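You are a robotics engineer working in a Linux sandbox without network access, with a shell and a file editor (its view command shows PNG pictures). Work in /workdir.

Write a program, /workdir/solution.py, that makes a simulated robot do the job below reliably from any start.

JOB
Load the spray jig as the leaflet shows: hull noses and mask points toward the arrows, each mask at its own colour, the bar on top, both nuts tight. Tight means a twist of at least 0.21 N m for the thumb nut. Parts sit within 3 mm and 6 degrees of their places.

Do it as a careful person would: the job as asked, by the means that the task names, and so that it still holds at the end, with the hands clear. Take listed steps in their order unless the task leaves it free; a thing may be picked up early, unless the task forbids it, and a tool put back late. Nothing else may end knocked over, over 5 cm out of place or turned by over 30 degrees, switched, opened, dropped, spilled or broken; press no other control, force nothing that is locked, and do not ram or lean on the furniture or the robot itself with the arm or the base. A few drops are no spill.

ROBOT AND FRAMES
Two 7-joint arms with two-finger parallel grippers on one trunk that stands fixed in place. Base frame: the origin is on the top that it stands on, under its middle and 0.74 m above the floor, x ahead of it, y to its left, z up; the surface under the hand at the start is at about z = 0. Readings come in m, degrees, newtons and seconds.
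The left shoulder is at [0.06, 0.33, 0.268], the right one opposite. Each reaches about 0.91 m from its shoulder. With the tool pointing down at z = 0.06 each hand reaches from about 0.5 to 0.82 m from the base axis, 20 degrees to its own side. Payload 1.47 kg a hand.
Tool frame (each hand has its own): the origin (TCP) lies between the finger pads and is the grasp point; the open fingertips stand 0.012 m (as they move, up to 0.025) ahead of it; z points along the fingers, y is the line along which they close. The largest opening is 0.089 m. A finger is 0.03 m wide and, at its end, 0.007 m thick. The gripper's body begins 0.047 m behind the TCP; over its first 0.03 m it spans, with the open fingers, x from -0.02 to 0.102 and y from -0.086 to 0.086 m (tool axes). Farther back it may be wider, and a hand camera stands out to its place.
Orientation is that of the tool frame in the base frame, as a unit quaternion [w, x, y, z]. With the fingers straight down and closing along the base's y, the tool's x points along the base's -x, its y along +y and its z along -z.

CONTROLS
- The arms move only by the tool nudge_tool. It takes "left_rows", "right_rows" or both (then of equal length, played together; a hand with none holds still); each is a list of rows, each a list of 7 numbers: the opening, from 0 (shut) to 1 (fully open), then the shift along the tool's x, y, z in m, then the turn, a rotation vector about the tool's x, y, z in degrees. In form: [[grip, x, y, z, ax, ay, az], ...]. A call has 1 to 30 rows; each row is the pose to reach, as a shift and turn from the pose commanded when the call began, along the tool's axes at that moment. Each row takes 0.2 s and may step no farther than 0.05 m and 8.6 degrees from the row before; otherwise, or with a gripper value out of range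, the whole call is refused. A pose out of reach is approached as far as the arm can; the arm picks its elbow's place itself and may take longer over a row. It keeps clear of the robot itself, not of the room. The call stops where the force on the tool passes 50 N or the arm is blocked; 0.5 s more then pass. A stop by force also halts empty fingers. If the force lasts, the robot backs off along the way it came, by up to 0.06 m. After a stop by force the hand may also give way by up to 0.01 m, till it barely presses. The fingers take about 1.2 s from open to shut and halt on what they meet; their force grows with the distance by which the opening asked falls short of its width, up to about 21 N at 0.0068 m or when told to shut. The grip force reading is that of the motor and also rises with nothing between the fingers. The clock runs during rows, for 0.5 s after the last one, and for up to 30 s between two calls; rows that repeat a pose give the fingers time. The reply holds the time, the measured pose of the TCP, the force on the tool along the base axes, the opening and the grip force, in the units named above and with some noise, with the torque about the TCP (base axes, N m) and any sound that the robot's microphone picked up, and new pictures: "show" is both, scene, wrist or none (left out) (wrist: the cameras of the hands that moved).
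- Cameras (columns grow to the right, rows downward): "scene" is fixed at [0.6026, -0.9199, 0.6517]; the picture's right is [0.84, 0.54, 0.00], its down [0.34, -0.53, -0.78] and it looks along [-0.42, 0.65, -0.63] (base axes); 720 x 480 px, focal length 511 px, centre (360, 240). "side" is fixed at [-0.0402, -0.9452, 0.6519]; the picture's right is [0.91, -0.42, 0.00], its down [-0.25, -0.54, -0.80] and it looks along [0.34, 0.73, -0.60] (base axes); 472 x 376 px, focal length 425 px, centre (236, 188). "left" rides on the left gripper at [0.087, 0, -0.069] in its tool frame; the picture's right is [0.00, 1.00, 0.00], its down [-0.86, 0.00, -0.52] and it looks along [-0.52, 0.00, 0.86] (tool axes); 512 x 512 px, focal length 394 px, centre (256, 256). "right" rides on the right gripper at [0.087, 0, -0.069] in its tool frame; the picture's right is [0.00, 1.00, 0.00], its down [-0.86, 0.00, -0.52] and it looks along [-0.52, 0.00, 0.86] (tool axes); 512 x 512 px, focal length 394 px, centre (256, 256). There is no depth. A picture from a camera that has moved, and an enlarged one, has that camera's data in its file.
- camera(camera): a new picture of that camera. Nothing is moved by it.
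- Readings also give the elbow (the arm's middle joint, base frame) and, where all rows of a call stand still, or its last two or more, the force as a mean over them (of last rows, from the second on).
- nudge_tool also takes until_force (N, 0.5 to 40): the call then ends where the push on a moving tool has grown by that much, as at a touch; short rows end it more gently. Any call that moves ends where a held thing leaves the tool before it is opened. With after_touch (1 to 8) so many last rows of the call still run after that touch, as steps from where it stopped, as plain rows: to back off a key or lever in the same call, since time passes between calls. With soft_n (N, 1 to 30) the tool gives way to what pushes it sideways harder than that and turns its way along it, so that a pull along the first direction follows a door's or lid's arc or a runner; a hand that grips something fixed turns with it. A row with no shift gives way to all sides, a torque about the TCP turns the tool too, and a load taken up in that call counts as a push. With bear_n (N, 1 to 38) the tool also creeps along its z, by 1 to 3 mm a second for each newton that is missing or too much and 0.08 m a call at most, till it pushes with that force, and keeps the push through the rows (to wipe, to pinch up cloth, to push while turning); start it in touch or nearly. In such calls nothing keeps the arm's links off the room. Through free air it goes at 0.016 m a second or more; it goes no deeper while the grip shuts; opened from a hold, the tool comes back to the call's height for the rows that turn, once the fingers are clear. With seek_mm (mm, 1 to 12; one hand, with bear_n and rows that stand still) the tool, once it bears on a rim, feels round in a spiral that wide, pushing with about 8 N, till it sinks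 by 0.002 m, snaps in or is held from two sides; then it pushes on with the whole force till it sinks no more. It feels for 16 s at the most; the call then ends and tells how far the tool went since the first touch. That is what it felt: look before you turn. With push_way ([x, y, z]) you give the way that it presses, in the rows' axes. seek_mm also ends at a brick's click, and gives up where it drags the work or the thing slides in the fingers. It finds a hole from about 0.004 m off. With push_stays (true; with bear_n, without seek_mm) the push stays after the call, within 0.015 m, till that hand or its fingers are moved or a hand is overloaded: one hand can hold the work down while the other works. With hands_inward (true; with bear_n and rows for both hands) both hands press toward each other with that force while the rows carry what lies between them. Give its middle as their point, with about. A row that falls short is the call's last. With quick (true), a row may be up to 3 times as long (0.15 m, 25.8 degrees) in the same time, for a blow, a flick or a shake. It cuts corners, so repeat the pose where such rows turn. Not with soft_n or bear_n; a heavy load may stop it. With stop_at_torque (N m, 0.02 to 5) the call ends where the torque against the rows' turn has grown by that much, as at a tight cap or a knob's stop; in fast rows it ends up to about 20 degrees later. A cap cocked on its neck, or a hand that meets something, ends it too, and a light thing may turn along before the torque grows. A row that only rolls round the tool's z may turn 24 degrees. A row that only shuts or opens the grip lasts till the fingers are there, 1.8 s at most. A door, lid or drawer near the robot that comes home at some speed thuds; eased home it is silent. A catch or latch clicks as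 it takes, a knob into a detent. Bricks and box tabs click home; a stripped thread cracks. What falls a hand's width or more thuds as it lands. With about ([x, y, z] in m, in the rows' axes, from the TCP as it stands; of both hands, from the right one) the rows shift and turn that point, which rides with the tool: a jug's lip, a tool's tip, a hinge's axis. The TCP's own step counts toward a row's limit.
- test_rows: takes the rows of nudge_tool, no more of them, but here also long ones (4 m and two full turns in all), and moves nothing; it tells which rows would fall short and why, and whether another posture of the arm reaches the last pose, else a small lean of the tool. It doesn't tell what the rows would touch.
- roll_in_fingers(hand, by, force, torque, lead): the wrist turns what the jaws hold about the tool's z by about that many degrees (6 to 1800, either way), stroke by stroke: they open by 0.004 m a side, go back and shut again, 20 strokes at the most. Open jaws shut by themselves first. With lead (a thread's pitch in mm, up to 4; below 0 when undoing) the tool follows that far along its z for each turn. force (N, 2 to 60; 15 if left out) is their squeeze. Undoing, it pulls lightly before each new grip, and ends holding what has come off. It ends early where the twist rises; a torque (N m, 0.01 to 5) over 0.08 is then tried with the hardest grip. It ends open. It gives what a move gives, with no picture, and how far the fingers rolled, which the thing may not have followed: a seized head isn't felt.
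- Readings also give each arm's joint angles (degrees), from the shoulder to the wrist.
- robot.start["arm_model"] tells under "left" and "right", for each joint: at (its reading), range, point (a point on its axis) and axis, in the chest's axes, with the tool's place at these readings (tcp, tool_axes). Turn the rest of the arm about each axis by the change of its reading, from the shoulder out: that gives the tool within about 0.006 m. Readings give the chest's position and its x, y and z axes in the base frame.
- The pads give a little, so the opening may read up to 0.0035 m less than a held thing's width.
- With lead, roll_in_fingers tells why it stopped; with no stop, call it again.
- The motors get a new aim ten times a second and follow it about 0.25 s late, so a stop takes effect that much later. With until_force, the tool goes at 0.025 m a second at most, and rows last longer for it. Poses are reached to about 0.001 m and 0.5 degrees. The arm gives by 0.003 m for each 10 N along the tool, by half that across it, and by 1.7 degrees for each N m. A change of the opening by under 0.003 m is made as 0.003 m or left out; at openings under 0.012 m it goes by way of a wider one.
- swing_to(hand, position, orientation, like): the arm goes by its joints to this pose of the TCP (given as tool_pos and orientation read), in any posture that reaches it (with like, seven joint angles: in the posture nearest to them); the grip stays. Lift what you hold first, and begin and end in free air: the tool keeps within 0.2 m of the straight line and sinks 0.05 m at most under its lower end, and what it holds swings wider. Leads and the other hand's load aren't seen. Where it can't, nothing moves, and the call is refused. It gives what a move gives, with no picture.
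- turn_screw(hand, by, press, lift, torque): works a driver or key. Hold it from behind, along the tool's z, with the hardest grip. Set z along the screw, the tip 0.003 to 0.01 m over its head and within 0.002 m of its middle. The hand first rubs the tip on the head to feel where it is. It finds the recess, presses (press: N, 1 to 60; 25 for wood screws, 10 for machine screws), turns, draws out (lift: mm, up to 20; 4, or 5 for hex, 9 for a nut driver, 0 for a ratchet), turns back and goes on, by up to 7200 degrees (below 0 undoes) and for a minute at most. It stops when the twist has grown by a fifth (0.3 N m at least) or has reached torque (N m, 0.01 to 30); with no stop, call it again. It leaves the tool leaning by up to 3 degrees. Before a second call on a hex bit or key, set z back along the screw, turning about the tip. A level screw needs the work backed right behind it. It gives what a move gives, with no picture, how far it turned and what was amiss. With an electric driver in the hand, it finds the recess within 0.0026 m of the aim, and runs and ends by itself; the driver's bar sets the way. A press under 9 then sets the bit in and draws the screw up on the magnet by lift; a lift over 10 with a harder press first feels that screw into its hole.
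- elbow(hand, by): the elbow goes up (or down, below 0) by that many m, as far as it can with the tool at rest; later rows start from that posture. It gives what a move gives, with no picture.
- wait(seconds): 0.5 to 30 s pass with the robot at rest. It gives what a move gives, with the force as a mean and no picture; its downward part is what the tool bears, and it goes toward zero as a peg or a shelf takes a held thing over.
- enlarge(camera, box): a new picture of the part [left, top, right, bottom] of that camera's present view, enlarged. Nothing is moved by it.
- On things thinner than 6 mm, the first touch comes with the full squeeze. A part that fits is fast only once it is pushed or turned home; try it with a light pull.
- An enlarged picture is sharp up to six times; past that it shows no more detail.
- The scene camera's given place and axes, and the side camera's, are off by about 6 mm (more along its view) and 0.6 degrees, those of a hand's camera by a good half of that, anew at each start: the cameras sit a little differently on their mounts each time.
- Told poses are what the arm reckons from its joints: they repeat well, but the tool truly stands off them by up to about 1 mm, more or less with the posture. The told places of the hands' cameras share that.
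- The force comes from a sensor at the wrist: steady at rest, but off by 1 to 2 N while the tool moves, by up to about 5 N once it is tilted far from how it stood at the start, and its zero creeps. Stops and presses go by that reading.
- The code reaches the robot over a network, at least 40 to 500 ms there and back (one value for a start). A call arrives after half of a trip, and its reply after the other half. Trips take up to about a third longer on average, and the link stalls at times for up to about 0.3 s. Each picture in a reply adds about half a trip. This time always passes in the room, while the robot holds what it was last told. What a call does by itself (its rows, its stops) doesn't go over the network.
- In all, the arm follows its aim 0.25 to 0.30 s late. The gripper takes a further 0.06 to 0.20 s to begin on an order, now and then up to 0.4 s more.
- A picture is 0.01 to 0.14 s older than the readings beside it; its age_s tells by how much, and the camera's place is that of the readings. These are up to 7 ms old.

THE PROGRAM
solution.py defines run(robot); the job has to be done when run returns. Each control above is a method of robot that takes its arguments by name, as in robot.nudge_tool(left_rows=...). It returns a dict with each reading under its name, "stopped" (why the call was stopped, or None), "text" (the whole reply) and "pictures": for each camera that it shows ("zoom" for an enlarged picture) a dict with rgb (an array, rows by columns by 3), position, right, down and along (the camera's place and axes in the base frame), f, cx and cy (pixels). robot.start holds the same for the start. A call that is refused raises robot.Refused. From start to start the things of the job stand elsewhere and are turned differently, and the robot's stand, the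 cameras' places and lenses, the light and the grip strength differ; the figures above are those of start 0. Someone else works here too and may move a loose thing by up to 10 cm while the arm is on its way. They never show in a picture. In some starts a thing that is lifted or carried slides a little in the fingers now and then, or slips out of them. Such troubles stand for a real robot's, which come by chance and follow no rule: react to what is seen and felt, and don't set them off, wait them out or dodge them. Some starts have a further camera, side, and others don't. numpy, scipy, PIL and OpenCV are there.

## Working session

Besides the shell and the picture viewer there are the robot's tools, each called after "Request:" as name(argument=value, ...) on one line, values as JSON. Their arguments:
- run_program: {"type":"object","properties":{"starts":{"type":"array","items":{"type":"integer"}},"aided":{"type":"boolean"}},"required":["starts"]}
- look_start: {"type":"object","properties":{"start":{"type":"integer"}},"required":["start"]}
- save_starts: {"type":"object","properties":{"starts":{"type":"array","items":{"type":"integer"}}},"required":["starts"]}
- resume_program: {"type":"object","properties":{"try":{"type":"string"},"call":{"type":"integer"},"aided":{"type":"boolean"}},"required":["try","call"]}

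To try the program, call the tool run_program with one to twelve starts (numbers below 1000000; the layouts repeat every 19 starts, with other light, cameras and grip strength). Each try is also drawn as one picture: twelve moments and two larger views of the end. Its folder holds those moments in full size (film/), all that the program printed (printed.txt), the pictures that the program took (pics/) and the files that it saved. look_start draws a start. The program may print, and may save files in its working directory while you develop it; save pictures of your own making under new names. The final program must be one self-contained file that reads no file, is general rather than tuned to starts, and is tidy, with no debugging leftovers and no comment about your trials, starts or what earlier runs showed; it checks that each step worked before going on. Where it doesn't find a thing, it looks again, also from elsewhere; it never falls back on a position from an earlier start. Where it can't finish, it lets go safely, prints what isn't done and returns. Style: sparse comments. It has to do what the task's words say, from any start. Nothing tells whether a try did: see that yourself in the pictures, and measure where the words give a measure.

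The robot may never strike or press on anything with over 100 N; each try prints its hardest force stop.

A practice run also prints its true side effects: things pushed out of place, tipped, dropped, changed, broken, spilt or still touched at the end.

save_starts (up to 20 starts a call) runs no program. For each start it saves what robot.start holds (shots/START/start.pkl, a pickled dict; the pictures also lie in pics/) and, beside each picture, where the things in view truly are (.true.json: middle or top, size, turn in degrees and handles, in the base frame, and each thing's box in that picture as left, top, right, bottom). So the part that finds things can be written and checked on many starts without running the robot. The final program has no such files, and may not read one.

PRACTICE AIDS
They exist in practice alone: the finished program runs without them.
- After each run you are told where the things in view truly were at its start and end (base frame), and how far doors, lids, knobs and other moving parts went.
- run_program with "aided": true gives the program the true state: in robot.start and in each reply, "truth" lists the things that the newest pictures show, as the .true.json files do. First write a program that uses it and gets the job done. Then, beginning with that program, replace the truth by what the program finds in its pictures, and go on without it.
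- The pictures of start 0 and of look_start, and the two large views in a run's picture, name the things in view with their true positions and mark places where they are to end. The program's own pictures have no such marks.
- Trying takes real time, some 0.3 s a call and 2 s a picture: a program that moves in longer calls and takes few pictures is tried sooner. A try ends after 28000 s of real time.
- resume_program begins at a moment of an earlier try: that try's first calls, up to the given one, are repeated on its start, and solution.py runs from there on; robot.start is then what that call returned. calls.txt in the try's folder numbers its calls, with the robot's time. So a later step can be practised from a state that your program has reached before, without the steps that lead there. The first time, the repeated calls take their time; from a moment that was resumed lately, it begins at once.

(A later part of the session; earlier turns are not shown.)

```bash
cd /workdir && ls && cat build.sh && wc -l src/*.py && cat src/00_head.py src/10_arm.py
```

```text
__pycache__
base.py
build.sh
caps.py
dbg.py
dev.py
devfit.py
explore_base.py
geo.py
kin.py
lay.py
lg.sh
lib.py
main.py
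main_mech.py
mont.py
pics
runs
shots
solution.py
src
src_v1
start0
summ.py
t1.py
t10.py
t11.py
t12.py
t13.py
t14.py
t15.py
t16.py
t17.py
t18.py
t19.py
t2.py
t20.py
t21.py
t22.py
t3.py
t4.py
t5.py
t6.py
t7.py
t8.py
t9.py
t_kin.py
v
vw.py
x_probe.py
x_touch.py
#!/bin/bash
cd /workdir
if [ "$1" = "final" ]; then cat src/*.py > solution.py; else cat src/*.py dbg.py $1 > solution.py; fi
python3 -m py_compile solution.py && wc -l solution.py
  104 src/00_head.py
  277 src/10_arm.py
  268 src/20_vision.py
  202 src/25_things.py
   50 src/28_room.py
  177 src/30_rig.py
  570 src/40_job.py
 1648 total
"""Loads the spray jig: three hulls, three masks, the clamp bar and two thumb nuts."""
from copy import copy
from dataclasses import dataclass
from itertools import chain

import cv2
import numpy as np
from scipy.optimize import least_squares
from scipy.spatial.transform import Rotation

MM = 0.001
DEG = np.pi / 180
HANDS = ("left", "right")


class Trouble(Exception):
    """A step did not work; the caller may try it again another way."""


class Halt(Trouble):
    """The robot stopped a move by itself."""


# ---------------------------------------------------------------- frames

def turn_about(axis, angle):
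    c, s = np.cos(angle), np.sin(angle)
    i, j = (axis + 1) % 3, (axis + 2) % 3
    m = np.zeros(np.shape(angle) + (3, 3))
    m[..., axis, axis] = 1
    m[..., i, i], m[..., i, j], m[..., j, i], m[..., j, j] = c, -s, s, c
    return m


def ry(angle):
    return turn_about(1, angle)


def rz(angle):
    return turn_about(2, angle)


def frame(place=(0, 0, 0), axes=None):
    m = np.eye(4)
    m[:3, 3] = place
    if axes is not None:
        m[:3, :3] = axes
    return m


def flat(x, y, yaw=0.0, z=0.0):
    return frame((x, y, z), rz(yaw))


def small(six):
    return frame(six[:3], Rotation.from_rotvec(six[3:]).as_matrix())


def six_of(m):
    return np.r_[m[:3, 3], Rotation.from_matrix(m[:3, :3]).as_rotvec()]


def inv(m):
    return frame(-m[:3, :3].T @ m[:3, 3], m[:3, :3].T)


def carry(m, points):
    return np.asarray(points) @ m[:3, :3].T + m[:3, 3]


def raised(m, dz):
    return frame((0, 0, dz)) @ m


def yaw_of(m):
    return np.arctan2(m[1, 0], m[0, 0])


def tilt_of(m):
    return np.arccos(min(1.0, m[2, 2]))


def wrap(angle):
    return (angle + np.pi) % (2 * np.pi) - np.pi


def unit(v):
    return v / np.maximum(np.linalg.norm(v, axis=-1, keepdims=True), 1e-12)


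def apart(a, b):
    """Distance and angle between two frames."""
    d = six_of(inv(a) @ b)
    return np.linalg.norm(d[:3]), np.linalg.norm(d[3:])


def fingers_down(x, y, z, yaw):
    """Tool frame with its x, the camera's side, toward yaw."""
    return frame((x, y, z), rz(yaw) @ np.diag([1.0, -1.0, -1.0]))


def other_hand(hand):
    return HANDS[hand == "left"]

# ---------------------------------------------------------------- the arms' shape and reach

FULL_OPENING = 0.0888
FINGERS = slice(8, None)

# Outline of the left arm in mm, link by link, as radius and polyline; the right arm mirrors it.
LINKS = (
    (50, ((0, 0, 0), (0, -95, 0), (0, -85, 100), (0, 0, 172))),
    (49, ((0, 0, 172), (0, -20, 232), (52, -20, 293))),
    (48, ((0, -20, 0), (0, 85, 0), (-70, 85, 40), (-77, 80, 115), (-77, 0, 130), (-77, 0, 170))),
    (39, ((0, 0, -170), (0, 65, -70), (0, 70, 0))),
    (43, ((0, 60, 0), (0, -15, 0), (-76, 0, 0), (-76, 0, 105))),
)


def beads(radius, line, spacing):
    line = np.array(line, float)
    out = [line[:1]]
    for a, b in zip(line, line[1:]):
        out.append(np.linspace(a, b, int(np.ceil(np.linalg.norm(b - a) / spacing)) + 1)[1:])
    out = np.vstack(out)
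    return np.c_[out, np.full(len(out), radius)] * MM


def tip_reach(opening):
    """How far the fingertips stand ahead of the TCP."""
    return np.sqrt(0.055 ** 2 - max(0.0, opening / 2 - 0.009) ** 2) - 0.030


def hand_balls(opening):
    w, tip = opening / 2 / MM, tip_reach(opening) / MM
    parts = [beads(27, ((0, -26, -72), (0, 26, -72)), 30), beads(31, ((0, -20, -110), (0, 20, -110)), 40),
             beads(20, ((-32, 0, -88),), 1), beads(19, ((85, 0, -72),), 1), beads(10, ((58, 0, -90),), 1)]
    for s in (-1, 1):
        parts.append(beads(8, ((0, s * (w + 14), tip - 44), (0, s * (47 + 0.73 * w), 1.95 * tip - 92)), 10))
        parts += [beads(7, ((x, s * (w + 3), tip - 7), (x, s * (w + 6), tip - 37)), 15) for x in (-9, 9)]
    return np.vstack(parts)


class Arm:
    """Kinematics of one arm, for many postures at a time."""

    def __init__(self, start, hand):
        model = start["arm_model"][hand]
        chest = frame(start["chest position"])
        moved, points, axes = np.eye(4), [], []
        for at, point, axis in zip(model["at"], np.array(model["point"]), np.array(model["axis"])):
            points.append(carry(chest @ moved, point))
            axes.append(moved[:3, :3] @ axis)
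            back = Rotation.from_rotvec(-unit(axis) * at * DEG).as_matrix()
            moved = moved @ frame(point - back @ point, back)
        tcp = carry(chest @ moved, model["tcp"])
        self.sign = np.sign(np.sum(axes, axis=1))
        self.rest = np.round(moved[:3, :3] @ np.array(model["tool_axes"]).T)
        self.sense = self.sign[6] * self.rest[2, 2]
        self.shoulder = points[1]
        self.upper, self.fore, self.hand = (
            v * (1, 0, 1) for v in (points[3] - points[1], points[5] - points[3], tcp - points[5]))
        self.low, self.high = np.array(model["range"]).T * DEG
        side = np.sign(self.shoulder[1])
        self.links = [beads(r, line, 45) * (1, side, 1, 1) for r, line in LINKS]
        self.column = beads(50, ((0, 0, 25), (0, 0, 230)), 35) + np.r_[self.shoulder[:2], 0, 0]

    def chain(self, q):
        """Origins and axes of the five links and of the tool."""
        t = np.atleast_2d(q) * self.sign
        m2 = rz(t[:, 0]) @ ry(t[:, 1])
        m3 = m2 @ rz(t[:, 2])
        m4 = m3 @ ry(t[:, 3])
        m5 = m4 @ rz(t[:, 4])
        m6 = m5 @ ry(t[:, 5])
        shoulder = np.broadcast_to(self.shoulder, (len(t), 3))
        elbow = shoulder + m3 @ self.upper
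        wrist = elbow + m4 @ self.fore
        return ((shoulder, shoulder, elbow, wrist, wrist, wrist + m6 @ self.hand),
                (m2, m3, m4, m5, m6, m6 @ rz(t[:, 6]) @ self.rest))

    def tool(self, q):
        places, axes = self.chain(q)
        return frame(places[-1][0], axes[-1][0])

    def balls(self, q, hand):
        """Balls that cover each link and the hand."""
        return [np.concatenate([p[:, None] + b[:, :3] @ m.transpose(0, 2, 1),
                                np.broadcast_to(b[:, 3:], (len(p), len(b), 1))], axis=2)
                for p, m, b in zip(*self.chain(q), self.links + [hand])]

    def jacobian(self, q):
        (s, _, e, w, _, p), (m2, m3, m4, m5, m6, tool) = self.chain(q)
        up = np.broadcast_to((0.0, 0.0, 1.0), s.shape)
        axes = np.stack([up, m2[..., 1], m3[..., 2], m4[..., 1], m5[..., 2], m6[..., 1], m6[..., 2]], 1)
        axes = axes * self.sign[:, None]
        levers = p[:, None] - np.stack([s, s, s, e, w, w, p], 1)
        return np.concatenate([np.cross(axes, levers), 0.3 * axes], 2).transpose(0, 2, 1), p, tool

    def follow(self, q, target, steps=8):
        """Postures reached by the least joint motion to a tool frame, and whether they got there."""
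        q = np.array(np.atleast_2d(q))
        for left in [*range(steps, 0, -1), 1, 1]:
            j, p, tool = self.jacobian(q)
            spin = Rotation.from_matrix(target[:3, :3] @ tool.transpose(0, 2, 1)).as_rotvec()
            miss = np.c_[target[:3, 3] - p, 0.3 * spin]
            pull = np.linalg.solve(j @ j.transpose(0, 2, 1) + 1e-5 * np.eye(6), miss[..., None] / left)
            q += np.clip((j.transpose(0, 2, 1) @ pull)[..., 0], -0.4, 0.4)
        return q, np.linalg.norm(miss, axis=1) < MM

    def upright(self, q, height):
        """The nearest postures that hold the fingers straight down, at height or above it."""
        q = np.array(np.atleast_2d(q))
        for _ in range(6):
            j, p, tool = self.jacobian(q)
            j, miss = j[:, 2:5], np.c_[np.maximum(0, height - p[:, 2]), -0.3 * tool[:, 1, 2], 0.3 * tool[:, 0, 2]]
            pull = np.linalg.solve(j @ j.transpose(0, 2, 1) + 1e-4 * np.eye(3), miss[..., None])
            q += np.clip((j.transpose(0, 2, 1) @ pull)[..., 0], -0.4, 0.4)
        return q

    def ease(self, q):
        """How far postures are from losing a direction of motion."""
        return np.linalg.svd(self.jacobian(q)[0], compute_uv=False)[:, -1]

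    def play(self, q):
        return np.minimum(q - self.low, self.high - q).min(-1)

    def postures(self, target, step=5 * DEG):
        """All postures that reach a tool frame, sampled over the last joint."""
        t7 = np.arange(self.low[6], self.high[6], step)
        m6 = target[:3, :3] @ self.rest.T @ rz(-t7)
        span = target[:3, 3] - m6 @ self.hand - self.shoulder
        u, v = np.linalg.norm(self.upper), np.linalg.norm(self.fore)
        cos = ((span ** 2).sum(1) - u * u - v * v) / (2 * u * v)
        t7, m6, span, cos = (a[np.abs(cos) < 1] for a in (t7, m6, span, cos))
        t4 = np.arccos(cos) + np.arctan2(*self.upper[::2]) - np.arctan2(*self.fore[::2])
        inner, span = unit(self.upper + ry(t4) @ self.fore), unit(span)
        y = np.broadcast_to((0.0, 1.0, 0.0), inner.shape)
        own = np.stack([inner, y, np.cross(inner, y)], 1)
        e1 = unit(np.cross((1e-4, 0, 1), span))
        e2 = np.cross(span, e1)
        fore = (own @ ry(t4))[..., 2]
        k0, k1, k2 = ((m6[..., 1] * e).sum(1) for e in (span, e1, e2))
        cos = -fore[:, 0] * k0 / (fore[:, 2] * np.hypot(k1, k2) + 1e-12)
        found = []
        for way in (-1, 1):
            swivel = (np.arctan2(-k1, k2) + way * np.arccos(np.clip(cos, -1, 1)))[:, None]
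            across = np.cos(swivel) * e1 + np.sin(swivel) * e2
            m3 = np.stack([span, across, np.cross(span, across)], 2) @ own
            m = (m3 @ ry(t4)).transpose(0, 2, 1) @ m6
            t5, t6 = np.arctan2(-m[:, 0, 1], m[:, 1, 1]), np.arctan2(-m[:, 2, 0], m[:, 2, 2])
            for s in (-1, 1):
                t = np.c_[np.arctan2(s * m3[:, 1, 2], s * m3[:, 0, 2]), s * np.arccos(np.clip(m3[:, 2, 2], -1, 1)),
                          np.arctan2(s * m3[:, 2, 1], -s * m3[:, 2, 0]), t4, t5, t6, t7]
                found.append(t[np.abs(cos) < 1] * self.sign)
        q = np.vstack(found)
        return q[self.play(q) > 0]


# ---------------------------------------------------------------- free space and paths

TRUNK = np.vstack([beads(45, ((-50, 0, 100), (-90, 0, 850)), 60), beads(55, ((0, 0, 15),), 1),
                   beads(30, ((-110, 0, 80), (45, 0, 80)), 30)])


def ball_gap(a, b):
    p, q = a[..., :3], np.swapaxes(b[..., :3], -1, -2)
    square = (p * p).sum(-1)[..., None] + (q * q).sum(-2)[..., None, :] - 2 * p @ q
    return (np.sqrt(np.maximum(square, 0)) - a[..., :, None, 3] - b[..., None, :, 3]).min((-1, -2))


def box_gap(balls, boxes):
    gap = np.full(len(balls), np.inf)
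    for place, half in boxes:
        out = np.abs(carry(inv(place), balls[..., :3])) - half
        d = np.linalg.norm(np.maximum(out, 0), axis=-1) + np.minimum(out.max(-1), 0)
        gap = np.minimum(gap, (d - balls[..., 3]).min(1))
    return gap


def crowding(gap, least=0.0):
    """The cost of passing something closely."""
    return np.where(gap > least, 200 * np.maximum(0, 0.012 - gap), np.inf)


class Space:
    """What one arm must keep clear of: tall boxes in the room, the rest of the robot, and itself."""

    def __init__(self, arm, boxes, others, columns, hand):
        self.arm, self.boxes, self.others, self.columns, self.hand = arm, boxes, others, columns, hand

    def gaps(self, q, floor=-1.0):
        """Spare clearance of the hand in the room, of the arm, and beyond what the robot keeps from itself."""
        q = np.atleast_2d(q)
        if len(q) > 128 or not len(q):
            return np.hstack([np.zeros((3, 0))] + [self.gaps(q[i:i + 128], floor) for i in range(0, len(q), 128)])
        root, upper, elbow, fore, wrist, hand = self.arm.balls(q, self.hand)
        links = np.concatenate([root, upper, elbow, fore, wrist], 1)
        outer = np.concatenate([fore, wrist, hand], 1)
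        arm = [box_gap(links, self.boxes) - 0.012, 0.5 * (self.arm.play(q) - 3 * DEG),
               (links[..., 2] - links[..., 3]).min(1) - 0.1, (hand[..., 2] - hand[..., 3]).min(1) - floor,
               ball_gap(elbow, self.arm.column), ball_gap(outer, root),
               ball_gap(hand, np.concatenate([upper, elbow], 1)), ball_gap(hand[:, 5:], fore) + 0.005]
        body = [ball_gap(links, self.others) - 0.012, ball_gap(hand, self.others) - 0.012,
                ball_gap(outer, self.columns) - 0.028]
        return np.array([box_gap(hand, self.boxes), np.min(arm, axis=0), np.min(body, axis=0)])

    def slack(self, q, floor):
        return (self.gaps(q, floor) - ((0.006,), (0,), (0,))).min(0)

    def strain(self, q):
        """How undesirable postures are; infinite where they collide."""
        hand, arm, body = self.gaps(q)
        cost = crowding(hand) + 120 * np.maximum(0, 0.035 - arm) + 1.5 * crowding(body + 0.012) + crowding(body, -1)
        cost += 40 * np.maximum(0, 0.09 - self.arm.ease(q)) + 3 * np.maximum(0, 25 * DEG - self.arm.play(q))
        return np.where(arm > 0, cost + 0.25 * (q[:, [0, 2, 4]] ** 2).sum(1), np.inf)

    def trace(self, q, frames):
        """Where postures end up after the tool has gone through frames, and their worst strain on the way."""
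        q, worst = np.array(np.atleast_2d(q)), np.zeros(len(np.atleast_2d(q)))
        for target in frames:
            alive = np.flatnonzero(worst < np.inf)
            if not len(alive):
                break
            q[alive], there = self.arm.follow(q[alive], target, 1)
            worst[alive] = np.where(there, np.maximum(worst[alive], self.strain(q[alive])), np.inf)
        return q, worst

    def stands(self, frames):
        """Postures at the first frame from which the tool can go through the rest, where they end, their strain."""
        q = self.arm.postures(frames[0], 10 * DEG)
        ends, worst = self.trace(q, frames)
        return q[worst < np.inf], ends[worst < np.inf], worst[worst < np.inf]

    def route(self, start, goal, floor, rng, lean=np.pi, tries=300, direct=True):
        """A chain of postures from start to goal whose straight joint moves are free, or None."""
        need = min(0.006, self.slack([start, goal], floor).min() - 0.002)
        top = max(self.arm.tool(q)[2, 3] for q in (start, goal))

        def free(a, b):
            q = np.linspace(a, b, int(np.abs(b - a).max() / (2.5 * DEG)) + 2)
            return ((self.arm.chain(q)[1][-1][:, 2, 2] <= -np.cos(lean)).all()
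                    and all((self.slack(part, floor) > need).all() for part in (q[::5], q)))

        def shortened(path):
            i = 0
            while direct and i < len(path) - 2:
                j = next(j for j in range(len(path) - 1, i, -1) if j == i + 1 or free(path[i], path[j]))
                path, i = path[:i + 1] + path[j:], i + 1
            return path

        if direct and free(start, goal):
            return [start, goal]
        for lift in (0.01, 0.08, 0.2) if direct else ():
            inner = self.arm.upright(np.linspace(start, goal, 9)[1:-1], top + lift)
            path = [start, *inner, goal]
            if self.slack(inner, floor).min() > need and all(free(a, b) for a, b in zip(path, path[1:])):
                return shortened(path)
        trees = [[(start, None)], [(goal, None)]]
        for n in range(tries):
            aim = start + rng.uniform() * (goal - start) + rng.normal(size=7) * rng.uniform(0.1, 0.9)
            aim = np.clip(aim, self.arm.low, self.arm.high)
            grown = []
            for tree in trees[::1 - 2 * (n % 2)]:
                near = min(tree, key=lambda node: np.linalg.norm(node[0] - aim))
                if not grown:
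                    aim = near[0] + (aim - near[0]) * min(1, 0.7 / (np.linalg.norm(aim - near[0]) + 1e-9))
                    aim = self.arm.upright(aim, top)[0] if lean < np.pi else aim
                if not free(near[0], aim):
                    break
                tree.append((aim, near))
                grown.append(tree)
            if len(grown) == 2:
                halves = [[], []]
                for half, tree in zip(halves, trees):
                    node = tree[-1]
                    while node:
                        half.append(node[0])
                        node = node[1]
                return shortened(halves[0][::-1] + halves[1][1:])
        return None
```

```bash
cd /workdir && cat src/20_vision.py src/25_things.py
```

```text
# ---------------------------------------------------------------- pictures

MOUNT = frame((0.0866, 0, -0.0692), ry(-31.1 * DEG) @ rz(90 * DEG))
ANY = (-9, 9)

# Ranges of log red/green, log blue/green and log brightness, each relative to the table top.
COLOURS = {
    "sand": ((0.01, 0.145), (-0.30, -0.075), (-1.1, 9)),
    "gold": ((-0.02, 0.38), (-9, -0.28), ANY),
    "red": ((0.42, 9), ANY, ANY),
    "green": ((-9, -0.15), ANY, ANY),
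    "brown": ((0.14, 0.42), (-0.42, 0.05), ANY),
    "white": ((-0.1, 0.06), (-0.12, 0.2), (-0.55, 9)),
    "steel": ((-0.16, -0.027), (-0.03, 0.3), (-0.7, 9)),
    "paper": ((-0.06, 0.03), (0.028, 0.16), (-0.55, 9)),
    "dark": (ANY, ANY, (-9, -0.8)),
}


def blurred(image, sigma):
    return cv2.GaussianBlur(image, (0, 0), sigma)


def sample(image, pixels):
    at = (pixels.reshape(len(pixels), -1, 2) - 0.5).astype(np.float32)
    return cv2.remap(image, at[..., 0], at[..., 1], cv2.INTER_LINEAR).reshape(pixels.shape[:-1] + image.shape[2:])


class Eye:
    """A hand's camera: how far it truly sits off its told place, and its colour cast."""

    def __init__(self):
        self.error = np.eye(4)
        self.cast = None


class View:
    """One picture; shown marks the pixels that nothing is known to cover."""

    def __init__(self, eye, picture, tcp, opening):
        axes = Rotation.from_matrix(np.array([picture["right"], picture["down"], picture["along"]]).T).as_matrix()
        self.eye, self.tool = eye, frame(tcp, axes @ MOUNT[:3, :3].T)
        self.told = self.tool @ MOUNT
        self.rgb = picture["rgb"].astype(np.float32)
        self.f, self.centre = picture["f"], np.array([picture["cx"], picture["cy"]])
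        log = np.log(self.rgb + 6)
        self.tones = np.dstack([log[..., 0] - log[..., 1], log[..., 2] - log[..., 1], log.mean(2)])
        self.tones[..., 2] -= np.percentile(self.tones[..., 2], 72)
        self.shown = np.pad(np.ones(np.subtract(log.shape[:2], 6), np.float32), 3)
        self.hide_fingers(opening)
        if eye.cast is None:
            self.learn_cast()

    @property
    def camera(self):
        return self.told @ self.eye.error

    def pixels(self, points):
        local = carry(inv(self.camera), points)
        return np.clip(local[..., :2] / np.maximum(local[..., 2:], MM) * self.f + self.centre, -3e4, 3e4)

    def scale(self, point):
        """Pixels to the metre at a point."""
        return self.f / max(0.05, carry(inv(self.camera), point)[2])

    def without(self, outlines):
        """This view with what lies within the outlines left out."""
        view = copy(self)
        view.shown = self.shown.copy()
        for points in outlines:
            corners = cv2.convexHull(self.pixels(points).astype(np.int32))
            cv2.fillConvexPoly(view.shown, corners, 0)
            cv2.polylines(view.shown, [corners], True, 0, 6)
        return view

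    def hide_fingers(self, opening):
        near = np.zeros(self.shown.shape, np.uint8)
        for *at, radius in hand_balls(opening)[FINGERS]:
            at = carry(self.tool, at)
            cv2.circle(near, self.pixels(at).astype(int).tolist(), int((radius + 0.009) * self.scale(at)), 1, -1)
        red, blue, light = blurred(self.tones, 1.5).transpose(2, 0, 1)
        dark = near & (light < -0.75) & (np.abs(red) < 0.17) & (blue > -0.27)
        dark = cv2.morphologyEx(dark, cv2.MORPH_OPEN, np.ones((5, 5), np.uint8))
        _, labels = cv2.connectedComponents(dark)
        fingers = np.isin(labels, np.r_[labels[-1], labels[:, 0], labels[:, -1]]) & (dark > 0)
        self.shown[cv2.dilate(fingers.astype(np.uint8), np.ones((9, 9), np.uint8)) > 0] = 0

    def learn_cast(self):
        """Takes the camera's colour cast from the table top below it."""
        y = self.camera[1, 3]
        pixels = self.pixels(floor_grid(np.linspace(0.15, 0.5, 40), np.linspace(y - 0.14, y + 0.14, 40), 0.0))
        tones = sample(blurred(self.tones, 1.5), pixels)[sample(self.shown, pixels) > 0.9][::3, :2]
        alike = np.linalg.norm(tones[:, None] - tones, axis=2) < 0.025
        self.eye.cast = np.median(tones[alike[alike.sum(1).argmax()]], axis=0)

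    def likeness(self, colour, sigma):
        """For each pixel, from -1 where it is not of that colour to 1 where it is."""
        if colour == "rough":
            grain = np.abs(blurred(self.tones[..., 2], 0.5) - blurred(self.tones[..., 2], 2.5))
            return np.clip(blurred(grain, sigma) / 0.05, 0, 1)
        tones = blurred(self.tones, sigma) - np.r_[self.eye.cast, 0]
        low, high = np.array(COLOURS[colour]).T
        inside = np.minimum(tones - low, high - tones) / (0.02, 0.025, 0.15)
        return np.clip(inside.min(2), -1, 1).astype(np.float32)


def floor_grid(xs, ys, z):
    return np.stack([*np.meshgrid(xs, ys, indexing="ij"), np.full((len(xs), len(ys)), z)], -1)


def mosaic(views, images, points):
    """Values at points, mostly from the view that looks straightest at them, and how well they are seen."""
    total, weights, seen = 0, 1e-20, 0
    for view, image in zip(views, images):
        pixels = view.pixels(points)
        shown = sample(view.shown, pixels)
        weight = shown * (1 + (((pixels - view.centre) / view.f) ** 2).sum(-1)) ** -16
        total, weights, seen = total + weight * sample(image, pixels), weights + weight, np.maximum(seen, shown)
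    return (total / weights).astype(np.float32), seen


def table_edge(views, axis, run, band):
    """The first dark seam across the table along run, or the end of what is in sight."""
    points = floor_grid(run, band, 0.0) if axis == 0 else floor_grid(band, run, 0.0).swapaxes(0, 1)
    light, seen = mosaic(views, [view.tones[..., 2] for view in views], points)
    depth = np.minimum(light[:-12], light[12:]) - light[6:-6]
    seen = (seen[:-12] > 0.9) & (seen[12:] > 0.9)
    for at, dips, usable in zip(run[6:], depth, seen):
        if usable.sum() > 6 and np.mean(dips[usable] > 0.12) > 0.5:
            return at
    return run[6:-6][seen.sum(1) > 6][-1]


def search(views, kind, low, high, z=0.0, count=1, turns=None):
    """The best places for a thing between the corners low and high, with scores up to 1."""
    cell = kind.cell
    radius = max(np.hypot(*points[:, :2].T).max() for _, _, points in kind.spots)
    pad = int(radius / cell) + 2
    xs, ys = (np.arange(a - pad * cell, b + pad * cell, cell) for a, b in zip(low, high))
    middle = np.r_[xs.mean(), ys.mean(), z]
    images, maps, probes = {}, {}, []
    for colour, weight, points in kind.spots:
        if colour not in images:
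            images[colour] = [v.likeness(colour, max(0.8, 0.5 * cell * v.scale(middle))) for v in views]
        for x, y, height in points:
            if (colour, height) not in maps:
                maps[colour, height] = np.multiply(*mosaic(views, images[colour], floor_grid(xs, ys, z + height)))
            probes.append((maps[colour, height], complex(x, y) / cell, weight / len(points)))
    first, last = turns or (0, kind.period)
    best = np.full((len(xs) - 2 * pad, len(ys) - 2 * pad), -1, np.float32)
    yaws = np.zeros_like(best)
    for yaw in np.arange(first, last, 1.5 * cell / radius):
        score = np.zeros_like(best)
        for image, at, weight in probes:
            at *= np.exp(1j * yaw)
            i, j = pad + round(at.real), pad + round(at.imag)
            cv2.scaleAdd(image[i:i + score.shape[0], j:j + score.shape[1]], weight, score, score)
        yaws[score > best] = yaw
        best = np.maximum(best, score)
    found = []
    for _ in range(count):
        i, j = np.unravel_index(blurred(best, 0.7).argmax(), best.shape)
        found.append((float(best[i, j]), flat(xs[i + pad], ys[j + pad], yaws[i, j], z)))
        cv2.circle(best, (int(j), int(i)), int(kind.spacing / cell), -1, -1)
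    return found


@dataclass
class Fit:
    """A measured pose, the share of its edges that were seen there, and its covariance in its own axes."""
    pose: np.ndarray
    support: float
    spread: np.ndarray


def edges_seen(view, edges, pose, reach):
    """Looks across each edge for the step in colour; gives the edge's points, normals and pixels."""
    profile, along, outward, tint = edges
    world, each = carry(pose, profile), np.arange(len(profile))
    pixels = view.pixels(world)
    tangent, away = (view.pixels(world[:, 0] + 1e-4 * v @ pose[:3, :3].T) - pixels[:, 0] for v in (along, outward))
    tangent = unit(tangent)
    normal = tangent[:, ::-1] * (1, -1)
    normal *= np.sign((away * normal).sum(1, keepdims=True))
    outermost = (pixels * normal[:, None]).sum(2).argmax(1)
    points, pixels = profile[each, outermost], pixels[each, outermost]
    steps = np.arange(-reach - 1.5, reach + 1.6, 0.5)
    lines = pixels[:, None] + steps[:, None] * normal[:, None]
    colours = np.mean([sample(view.rgb, lines + k * tangent[:, None]) for k in (-1.5, 0, 1.5)], axis=0)
    change, steps = colours[:, :-4] - colours[:, 4:], steps[2:-2]
    sharpness = np.where(tint.any(1, keepdims=True), (change * unit(tint)[:, None]).sum(2),
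                         np.linalg.norm(change, axis=2))
    peak = (sharpness * np.exp(-0.5 * (steps / reach) ** 2))[:, 1:-1].argmax(1) + 1
    a, b, c = (sharpness[each, peak + k] for k in (-1, 0, 1))
    offset = steps[peak] + 0.5 * np.clip(0.5 * (a - c) / np.minimum(a - 2 * b + c, -1e-6), -1, 1)
    found = pixels + offset[:, None] * normal
    shown = np.minimum(sample(view.shown, pixels), sample(view.shown, found)) > 0.9
    clear = shown & (b > 6)
    return points[clear], normal[clear], found[clear], shown.sum()


def leeway(across, up, tilt, yaw):
    """How far a guess may be off, from mm and degrees."""
    return np.array([across * MM, across * MM, up * MM, tilt * DEG, tilt * DEG, yaw * DEG])


def fit(view, edges, guess, freedom, reach=0.004):
    """Fits a thing's edges to a picture."""
    pose, prior, scale = guess, np.diag(freedom ** -2), view.scale(guess[:3, 3])
    support, information = 0.0, prior
    for width in np.geomspace(max(3.0, reach * scale), 2.0, 6):
        points, normal, found, shown = edges_seen(view, edges, pose, width)
        if len(points) < 12:
            return Fit(guess, 0.0, np.linalg.inv(prior))
        for _ in range(5):
            placed = inv(view.camera) @ pose
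            local = carry(placed, points)
            ray, zoom = local[:, :2] / local[:, 2:], view.f / local[:, 2]
            miss = ((ray * view.f + view.centre - found) * normal).sum(1)
            slope = np.c_[normal, -(normal * ray).sum(1)] * zoom[:, None] @ placed[:3, :3]
            slope = np.c_[slope, np.cross(points, slope)]
            noise = np.hypot(0.4, 0.15 * MM * zoom)
            weight = 1 / (1 + (miss / np.maximum(noise, width / 4)) ** 2) ** 2 / (2 * noise) ** 2
            information = slope.T @ (slope * weight[:, None]) + prior
            pull = slope.T @ (miss * weight) + prior @ six_of(inv(guess) @ pose)
            pose = pose @ small(-np.linalg.solve(information, pull))
        support = np.sum(np.abs(miss) < 1.5 * noise + 0.3) / shown
    return Fit(pose, support, np.linalg.inv(information))


def toward(view, pose, dz):
    """The pose that looks much the same in the view but lies higher by dz."""
    ray = view.camera[:3, 3] - pose[:3, 3]
    return frame(ray * dz / ray[2]) @ pose


def best_fit(view, edges, guesses, freedom, reach=0.004):
    """The best fit from several guesses; a later one has to be clearly better."""
    best = Fit(None, -1.0, None)
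    for guess in guesses:
        seen = fit(view, edges, guess, freedom, reach)
        if seen.support > best.support + 0.04:
            best = seen
        if best.support > 0.88:
            break
    return best


def calibrate(views, kind, places):
    """Finds the camera's true mount from views of one thing from several sides; gives the thing's pose."""
    eye, x = views[0].eye, np.r_[np.zeros(6), places[0][:2, 3], yaw_of(places[0])]
    for reach, needed in ((0.008, 1), (0.006, 2), (0.003, 3)):
        fits = [best_fit(view, kind.edges, [toward(view, place, dz) for dz in (0, 0.008, -0.008)],
                         leeway(4, 4, 1, 2), reach) for view, place in zip(views, places)]
        seen = [(view.told, inv(view.camera) @ f.pose,
                 np.linalg.cholesky(np.linalg.inv(f.spread + np.diag(leeway(0.4, 0.4, 0.15, 0.15) ** 2))).T)
                for view, f in zip(views, fits) if f.support > 0.6]
        if len(seen) < needed:
            raise Trouble(f"the {kind.name} wasn't seen well enough")

        def misses(x):
            return np.concatenate([weight @ six_of(inv(told @ small(x[:6]) @ local) @ flat(*x[6:]))
                                   for told, local, weight in seen] + [x[:6] / leeway(4, 4, 0.4, 0.4)])

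        x = least_squares(misses, x, loss="soft_l1", f_scale=2, x_scale=MM).x
        eye.error, places = small(x[:6]), [flat(*x[6:])] * len(views)
    return places[0]

# ---------------------------------------------------------------- the things, in mm

def edge(a, b, count, tint=(0, 0, 0), profile=((0, 0),), margin=0.1):
    """Samples of an edge with the thing on its left; profile lists (out, up) steps that may form the skyline."""
    a, b = np.array(a, float), np.array(b, float)
    along = unit(b - a)
    outward = unit(np.array([along[1], -along[0], 0]))
    points = a + np.linspace(margin, 1 - margin, count)[:, None] * (b - a)
    points = np.stack([points + outward * out + (0, 0, up) for out, up in (profile * 3)[:3]], 1)
    return [(points * MM, *(np.tile(v, (count, 1)) for v in (along, outward, tint)))]


def outline(corners, z, counts, *args, **keys):
    sides = zip(corners, corners[1:] + corners[:1], counts)
    return [e for a, b, count in sides if count for e in edge((*a, z), (*b, z), count, *args, **keys)]


def rim(x, radius, z, count, *args):
    corners = (circle(radius / np.cos(np.pi / count), count, 0)[:, :2] / MM + (x, 0)).tolist()
    return outline(corners, z, [1] * count, *args, margin=0.5)


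def joined(edges):
    return [np.concatenate(column) for column in zip(*edges)]


def placed(place, edges):
    profile, along, outward, tint = edges
    return [carry(place, profile), along @ place[:3, :3].T, outward @ place[:3, :3].T, tint]


def oblong(x0, x1, y0, y1):
    return [(x0, y0), (x1, y0), (x1, y1), (x0, y1)]


def grid(xs, ys, *zs):
    return np.array([(x, y, z) for x in xs for y in ys for z in zs], float) * MM


def circle(radius, count, z):
    angles = np.arange(count) * 2 * np.pi / count
    return np.c_[radius * np.cos(angles), radius * np.sin(angles), np.full(count, z)] * MM


def border(x0, x1, half, z, nx, ny):
    return np.vstack([grid(np.linspace(x0, x1, nx + 2)[1:-1], (-half, half), z),
                      grid((x0, x1), np.linspace(-half, half, ny + 2)[1:-1], z)])


@dataclass(eq=False)
class Kind:
    """How a thing looks: colours at spots, for finding it, and edges, for measuring it."""
    name: str
    spots: list
    edges: list
    corners: np.ndarray
    spacing: float
    cell: float = 2 * MM
    period: float = 2 * np.pi

    @property
    def turns(self):
        """Near zero for a round thing, whose turn doesn't show."""
        return min(1.0, self.period)


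NESTS = (-90, 0, 90)
STUD = 148
BRIGHT, DARK, GOLD, RED = (1, 1, 1), (-1, -1, -1), (1, 1, -2.2), (1, -1, -0.3)


def jig_edges():
    edges = outline(oblong(-72.5, 82.7, -163.7, 163.7), 14.2, (16, 32, 16, 32), (-1, 0, 1.1),
                    ((0, 0), (1, -1.5), (1, -14)), 0.04)
    for y in NESTS:
        for s in (-1, 1):
            for corners in (((59, 8.9), (69.3, 8.9), (69.3, 22), (59, 22)), ((69.3, 22), (82, 0), (82, 22))):
                corners = [(cx, y + s * cy) for cx, cy in corners][::s]
                edges += outline(corners, 14.2, [3] * len(corners), DARK, margin=0.25)
            for x in (25, -36):
                corners = oblong(x - 5, x + 5, y + s * 28, y + s * 30)[::s]
                edges += outline(corners, 21.7, (0, 1, 3, 1) if s > 0 else (3, 1, 0, 1), BRIGHT, margin=0.3)
        edges += outline(oblong(50.5, 53, y - 14, y + 14), 24.7, (1, 4, 1, 0), BRIGHT, margin=0.3)
        edges += outline(oblong(-61, -58.5, y - 22, y + 22), 22.6, (1, 0, 1, 6), BRIGHT, margin=0.3)
    return joined(edges)


def hull_edges():
    side = dict(profile=((0, 0), (0, -13.5)))
    return joined(rim(0, 10.6, 21.3, 32, DARK) + edge((-50, -24.8, 19.5), (35, -24.8, 19.5), 16, **side)
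                  + edge((35, 24.8, 19.5), (-50, 24.8, 19.5), 16, **side) + edge((48, -15, 13.5), (48, 15, 13.5), 6))


def mask_edges():
    side = ((0, 0), (0, -11))
    return joined(outline(oblong(-58, 38, -28.6, 28.6), 11, (0, 12, 0, 12), GOLD)
                  + edge((-48, -28.6, 11), (30, -28.6, 11), 14, GOLD, side)
                  + edge((30, 28.6, 11), (-48, 28.6, 11), 14, GOLD, side)
                  + outline([(38, -28.6), (58, -3), (58, 3), (38, 28.6)], 11, (5, 0, 5, 0))
                  + rim(0, 9, 29, 20, (-1, -1, 2.2), ((0, 0), (0, -18))))


def on_card(ys, ups):
    return grid((0,), ys, *ups) @ ry(LEAN).T


LEAN = 36 * DEG
LEAFLET = Kind(
    "leaflet",
    [("paper", 0.25, on_card(np.linspace(-190, 190, 9), (14,))),
     ("paper", 0.25, on_card((-200, 200), (30, 90, 150, 210))),
     ("paper", -0.25, on_card(np.linspace(-190, 190, 9), (-8,))),
     ("paper", -0.25, on_card((-220, 220), (30, 90, 150, 210)))],
    joined(outline([(0, 210), (0, -210)], 3, (30, 0)) + edge((0, -210, 3), (190, -210, 265), 20)
           + edge((190, -210, 265), (190, 210, 265), 30) + edge((190, 210, 265), (0, 210, 3), 20)),
    np.vstack([on_card((-210, 210), (0, 327)), grid((190,), (-210, 210), 0)]), 0.2, 4 * MM)
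JAR = Kind("jar", [("dark", 0.5, circle(18, 8, 72)), ("dark", -0.5, circle(36, 12, 72))],
           [], grid((-28, 28), (-28, 28), 0, 72), 0.05, 3 * MM, 0.01)
JIG = Kind(
    "jig",
    [("steel", 0.35, border(-64, 52, 156, 14, 4, 10)), ("steel", -0.35, border(-84, 94, 175, 7, 5, 10)),
     ("steel", -0.15, grid((66,), [y + d for y in NESTS for d in (-15, 0, 15)], 14)),
     ("steel", 0.15, grid((-48,), [y + d for y in NESTS for d in (-15, 0, 15)], 14))],
    jig_edges(), grid((-74, 84), (-165, 165), 0, 25), 0.2, 4 * MM)
HULL = Kind(
    "hull",
    [("dark", 0.25, circle(6, 6, 21)), ("sand", 0.35, grid((-46, -32, -18, 18, 30, 41), (-18, 0, 18), 20)),
     ("sand", -0.3, border(-63, 56, 33, 10, 6, 3)),
     ("rough", 0.15, grid((-48, -44, -40), (-12, -6, 0, 6, 12), 20)),
     ("rough", -0.15, grid((32, 36, 40), (-12, -6, 0, 6, 12), 20))],
    hull_edges(), grid((-56, 48), (-25, 25), 0, 22), 0.045)
MASKS = {colour: Kind(
    f"{colour} mask",
    [("gold", 0.3, border(-53, 33, 23, 11, 5, 4)), ("gold", -0.25, border(-66, 45, 37, 6, 5, 4)),
     (colour, 0.2, grid((44,), (-10, 0, 10), 11)), (colour, 0.25, circle(5, 6, 29))],
    mask_edges(), grid((-58, 58), (-29, 29), 0, 12), 0.05) for colour in ("green", "brown", "white")}
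BAR = Kind(
    "bar",
    [("red", 0.4, grid(np.linspace(-130, 130, 8), (-6, 6), 12)), ("red", 0.1, grid((-159, 159), (-6, 6), 12)),
     ("red", -0.4, grid(np.linspace(-150, 150, 8), (-21, 21), 6)), ("red", -0.1, grid((-173, 173), (-6, 6), 6))],
    joined(outline(oblong(-165, 165, -12, 12), 12, (50, 5, 50, 5), RED, ((0, 0), (0, -12)), 0.1)
           + rim(STUD, 4.9, 12, 16, (-1, 0, 0)) + rim(-STUD, 4.9, 12, 16, (-1, 0, 0))),
    grid((-165, 165), (-12, 12), 0, 12), 0.1, 3 * MM, np.pi)
NUT = Kind(
    "nut", [("gold", 0.5, circle(10, 8, 15)), ("gold", -0.5, circle(24, 12, 7))],
    joined(rim(0, 14.8, 15, 40, (-0.3, 1, -1.2), ((0, 0), (0, -10))) + rim(0, 4.25, 15, 16, (-1, -1, 0))),
    grid((-15, 15), (-15, 15), 0, 15), 0.028, 1.5 * MM, 0.01)
STUD_TIP = joined(rim(0, 4, 82, 24, (-1, 1, 1), ((0, 0), (0, -13.5))))
STUDS = [grid((-4, 4), (y - 4, y + 4), 0, 82) for y in (-STUD, STUD)]
FIXTURES = [grid((-73, 83), (-164, 164), 0, 14), *STUDS,
            *(grid((-10, 10), (y - 10, y + 10), 0, 56) for y in (-STUD, STUD)),
            *(grid((x - 3, x + 3), (y - 22, y + 22), 0, 24) for x in (-60, 52) for y in NESTS),
            *(grid((x - 5, x + 5), (y - 30, y + 30), 0, 21) for x in (-36, 25) for y in NESTS)]


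@dataclass(eq=False)
class Handling:
    """How a part is held and put in place."""
    grips: list
    width: float
    opening: float
    release: float
    depth: float
    trials: tuple
    peek: float = 0.0


def grip_at(x, z, yaw, pitch=0):
    return frame((x * MM, 0, z * MM), ry(pitch * DEG)) @ fingers_down(0, 0, 0, yaw * DEG)


# Grips are tool frames in the part's frame, each with a cost; trials are the aims tried in turn, in mm.
AROUND = ((0, 0), (0, 0), (1.2, 0), (-1.2, 0), (0, 1.2), (0, -1.2))
BY_SIDES = Handling(
    [(cost + abs(pitch) / 5, grip_at(x, z + abs(pitch) / 6, yaw, pitch)) for pitch in (0, -18, 18)
     for x, z, cost in ((-14, 31.8, 0), (0, 31.8, 1), (14, 33.5, 2.5), (-30, 33.5, 3), (-14, 38, 8))
     for yaw in (0, 180)],
    0.0497, 0.062, 0.056, 0.011, AROUND)
BY_KNOB = Handling([(0.5 * (yaw % 90 > 0), grip_at(0, 39.3, yaw)) for yaw in range(0, 360, 45)],
                   0.018, 0.036, 0.03, 0.011, AROUND)
BY_MIDDLE = Handling([(0, grip_at(0, 26.5, yaw)) for yaw in (0, 180)], 0.024, 0.035, 0.034, 0.027,
                     tuple((x, 0) for x in (0, 0, 3, -3, 6, -6)), 0.1)
BY_RIM = Handling([(0, grip_at(0, 27.1, yaw)) for yaw in range(0, 360, 60)], 0.0297, 0.044, 0.044, 0.008, AROUND)


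class Part:
    """A thing to load: its pose if known, the tool's frame in it while held, its pose in the jig once in place."""

    def __init__(self, kind, handling):
        self.kind, self.handling = kind, handling
        self.pose = self.grip = self.seat = None

    def outline(self):
        return carry(self.pose, self.kind.corners)

    def balls(self, grip):
        """Balls that cover it, in the tool's frame."""
        low, high = self.kind.corners.min(0), self.kind.corners.max(0)
        xs, ys = (np.linspace(a + 0.009, b - 0.009, int((b - a) / 0.03) + 2) for a, b in zip(low[:2], high[:2]))
        centres = carry(inv(grip), floor_grid(xs, ys, 0.011).reshape(-1, 3))
        return np.c_[centres, np.full(len(centres), 0.013)]
```

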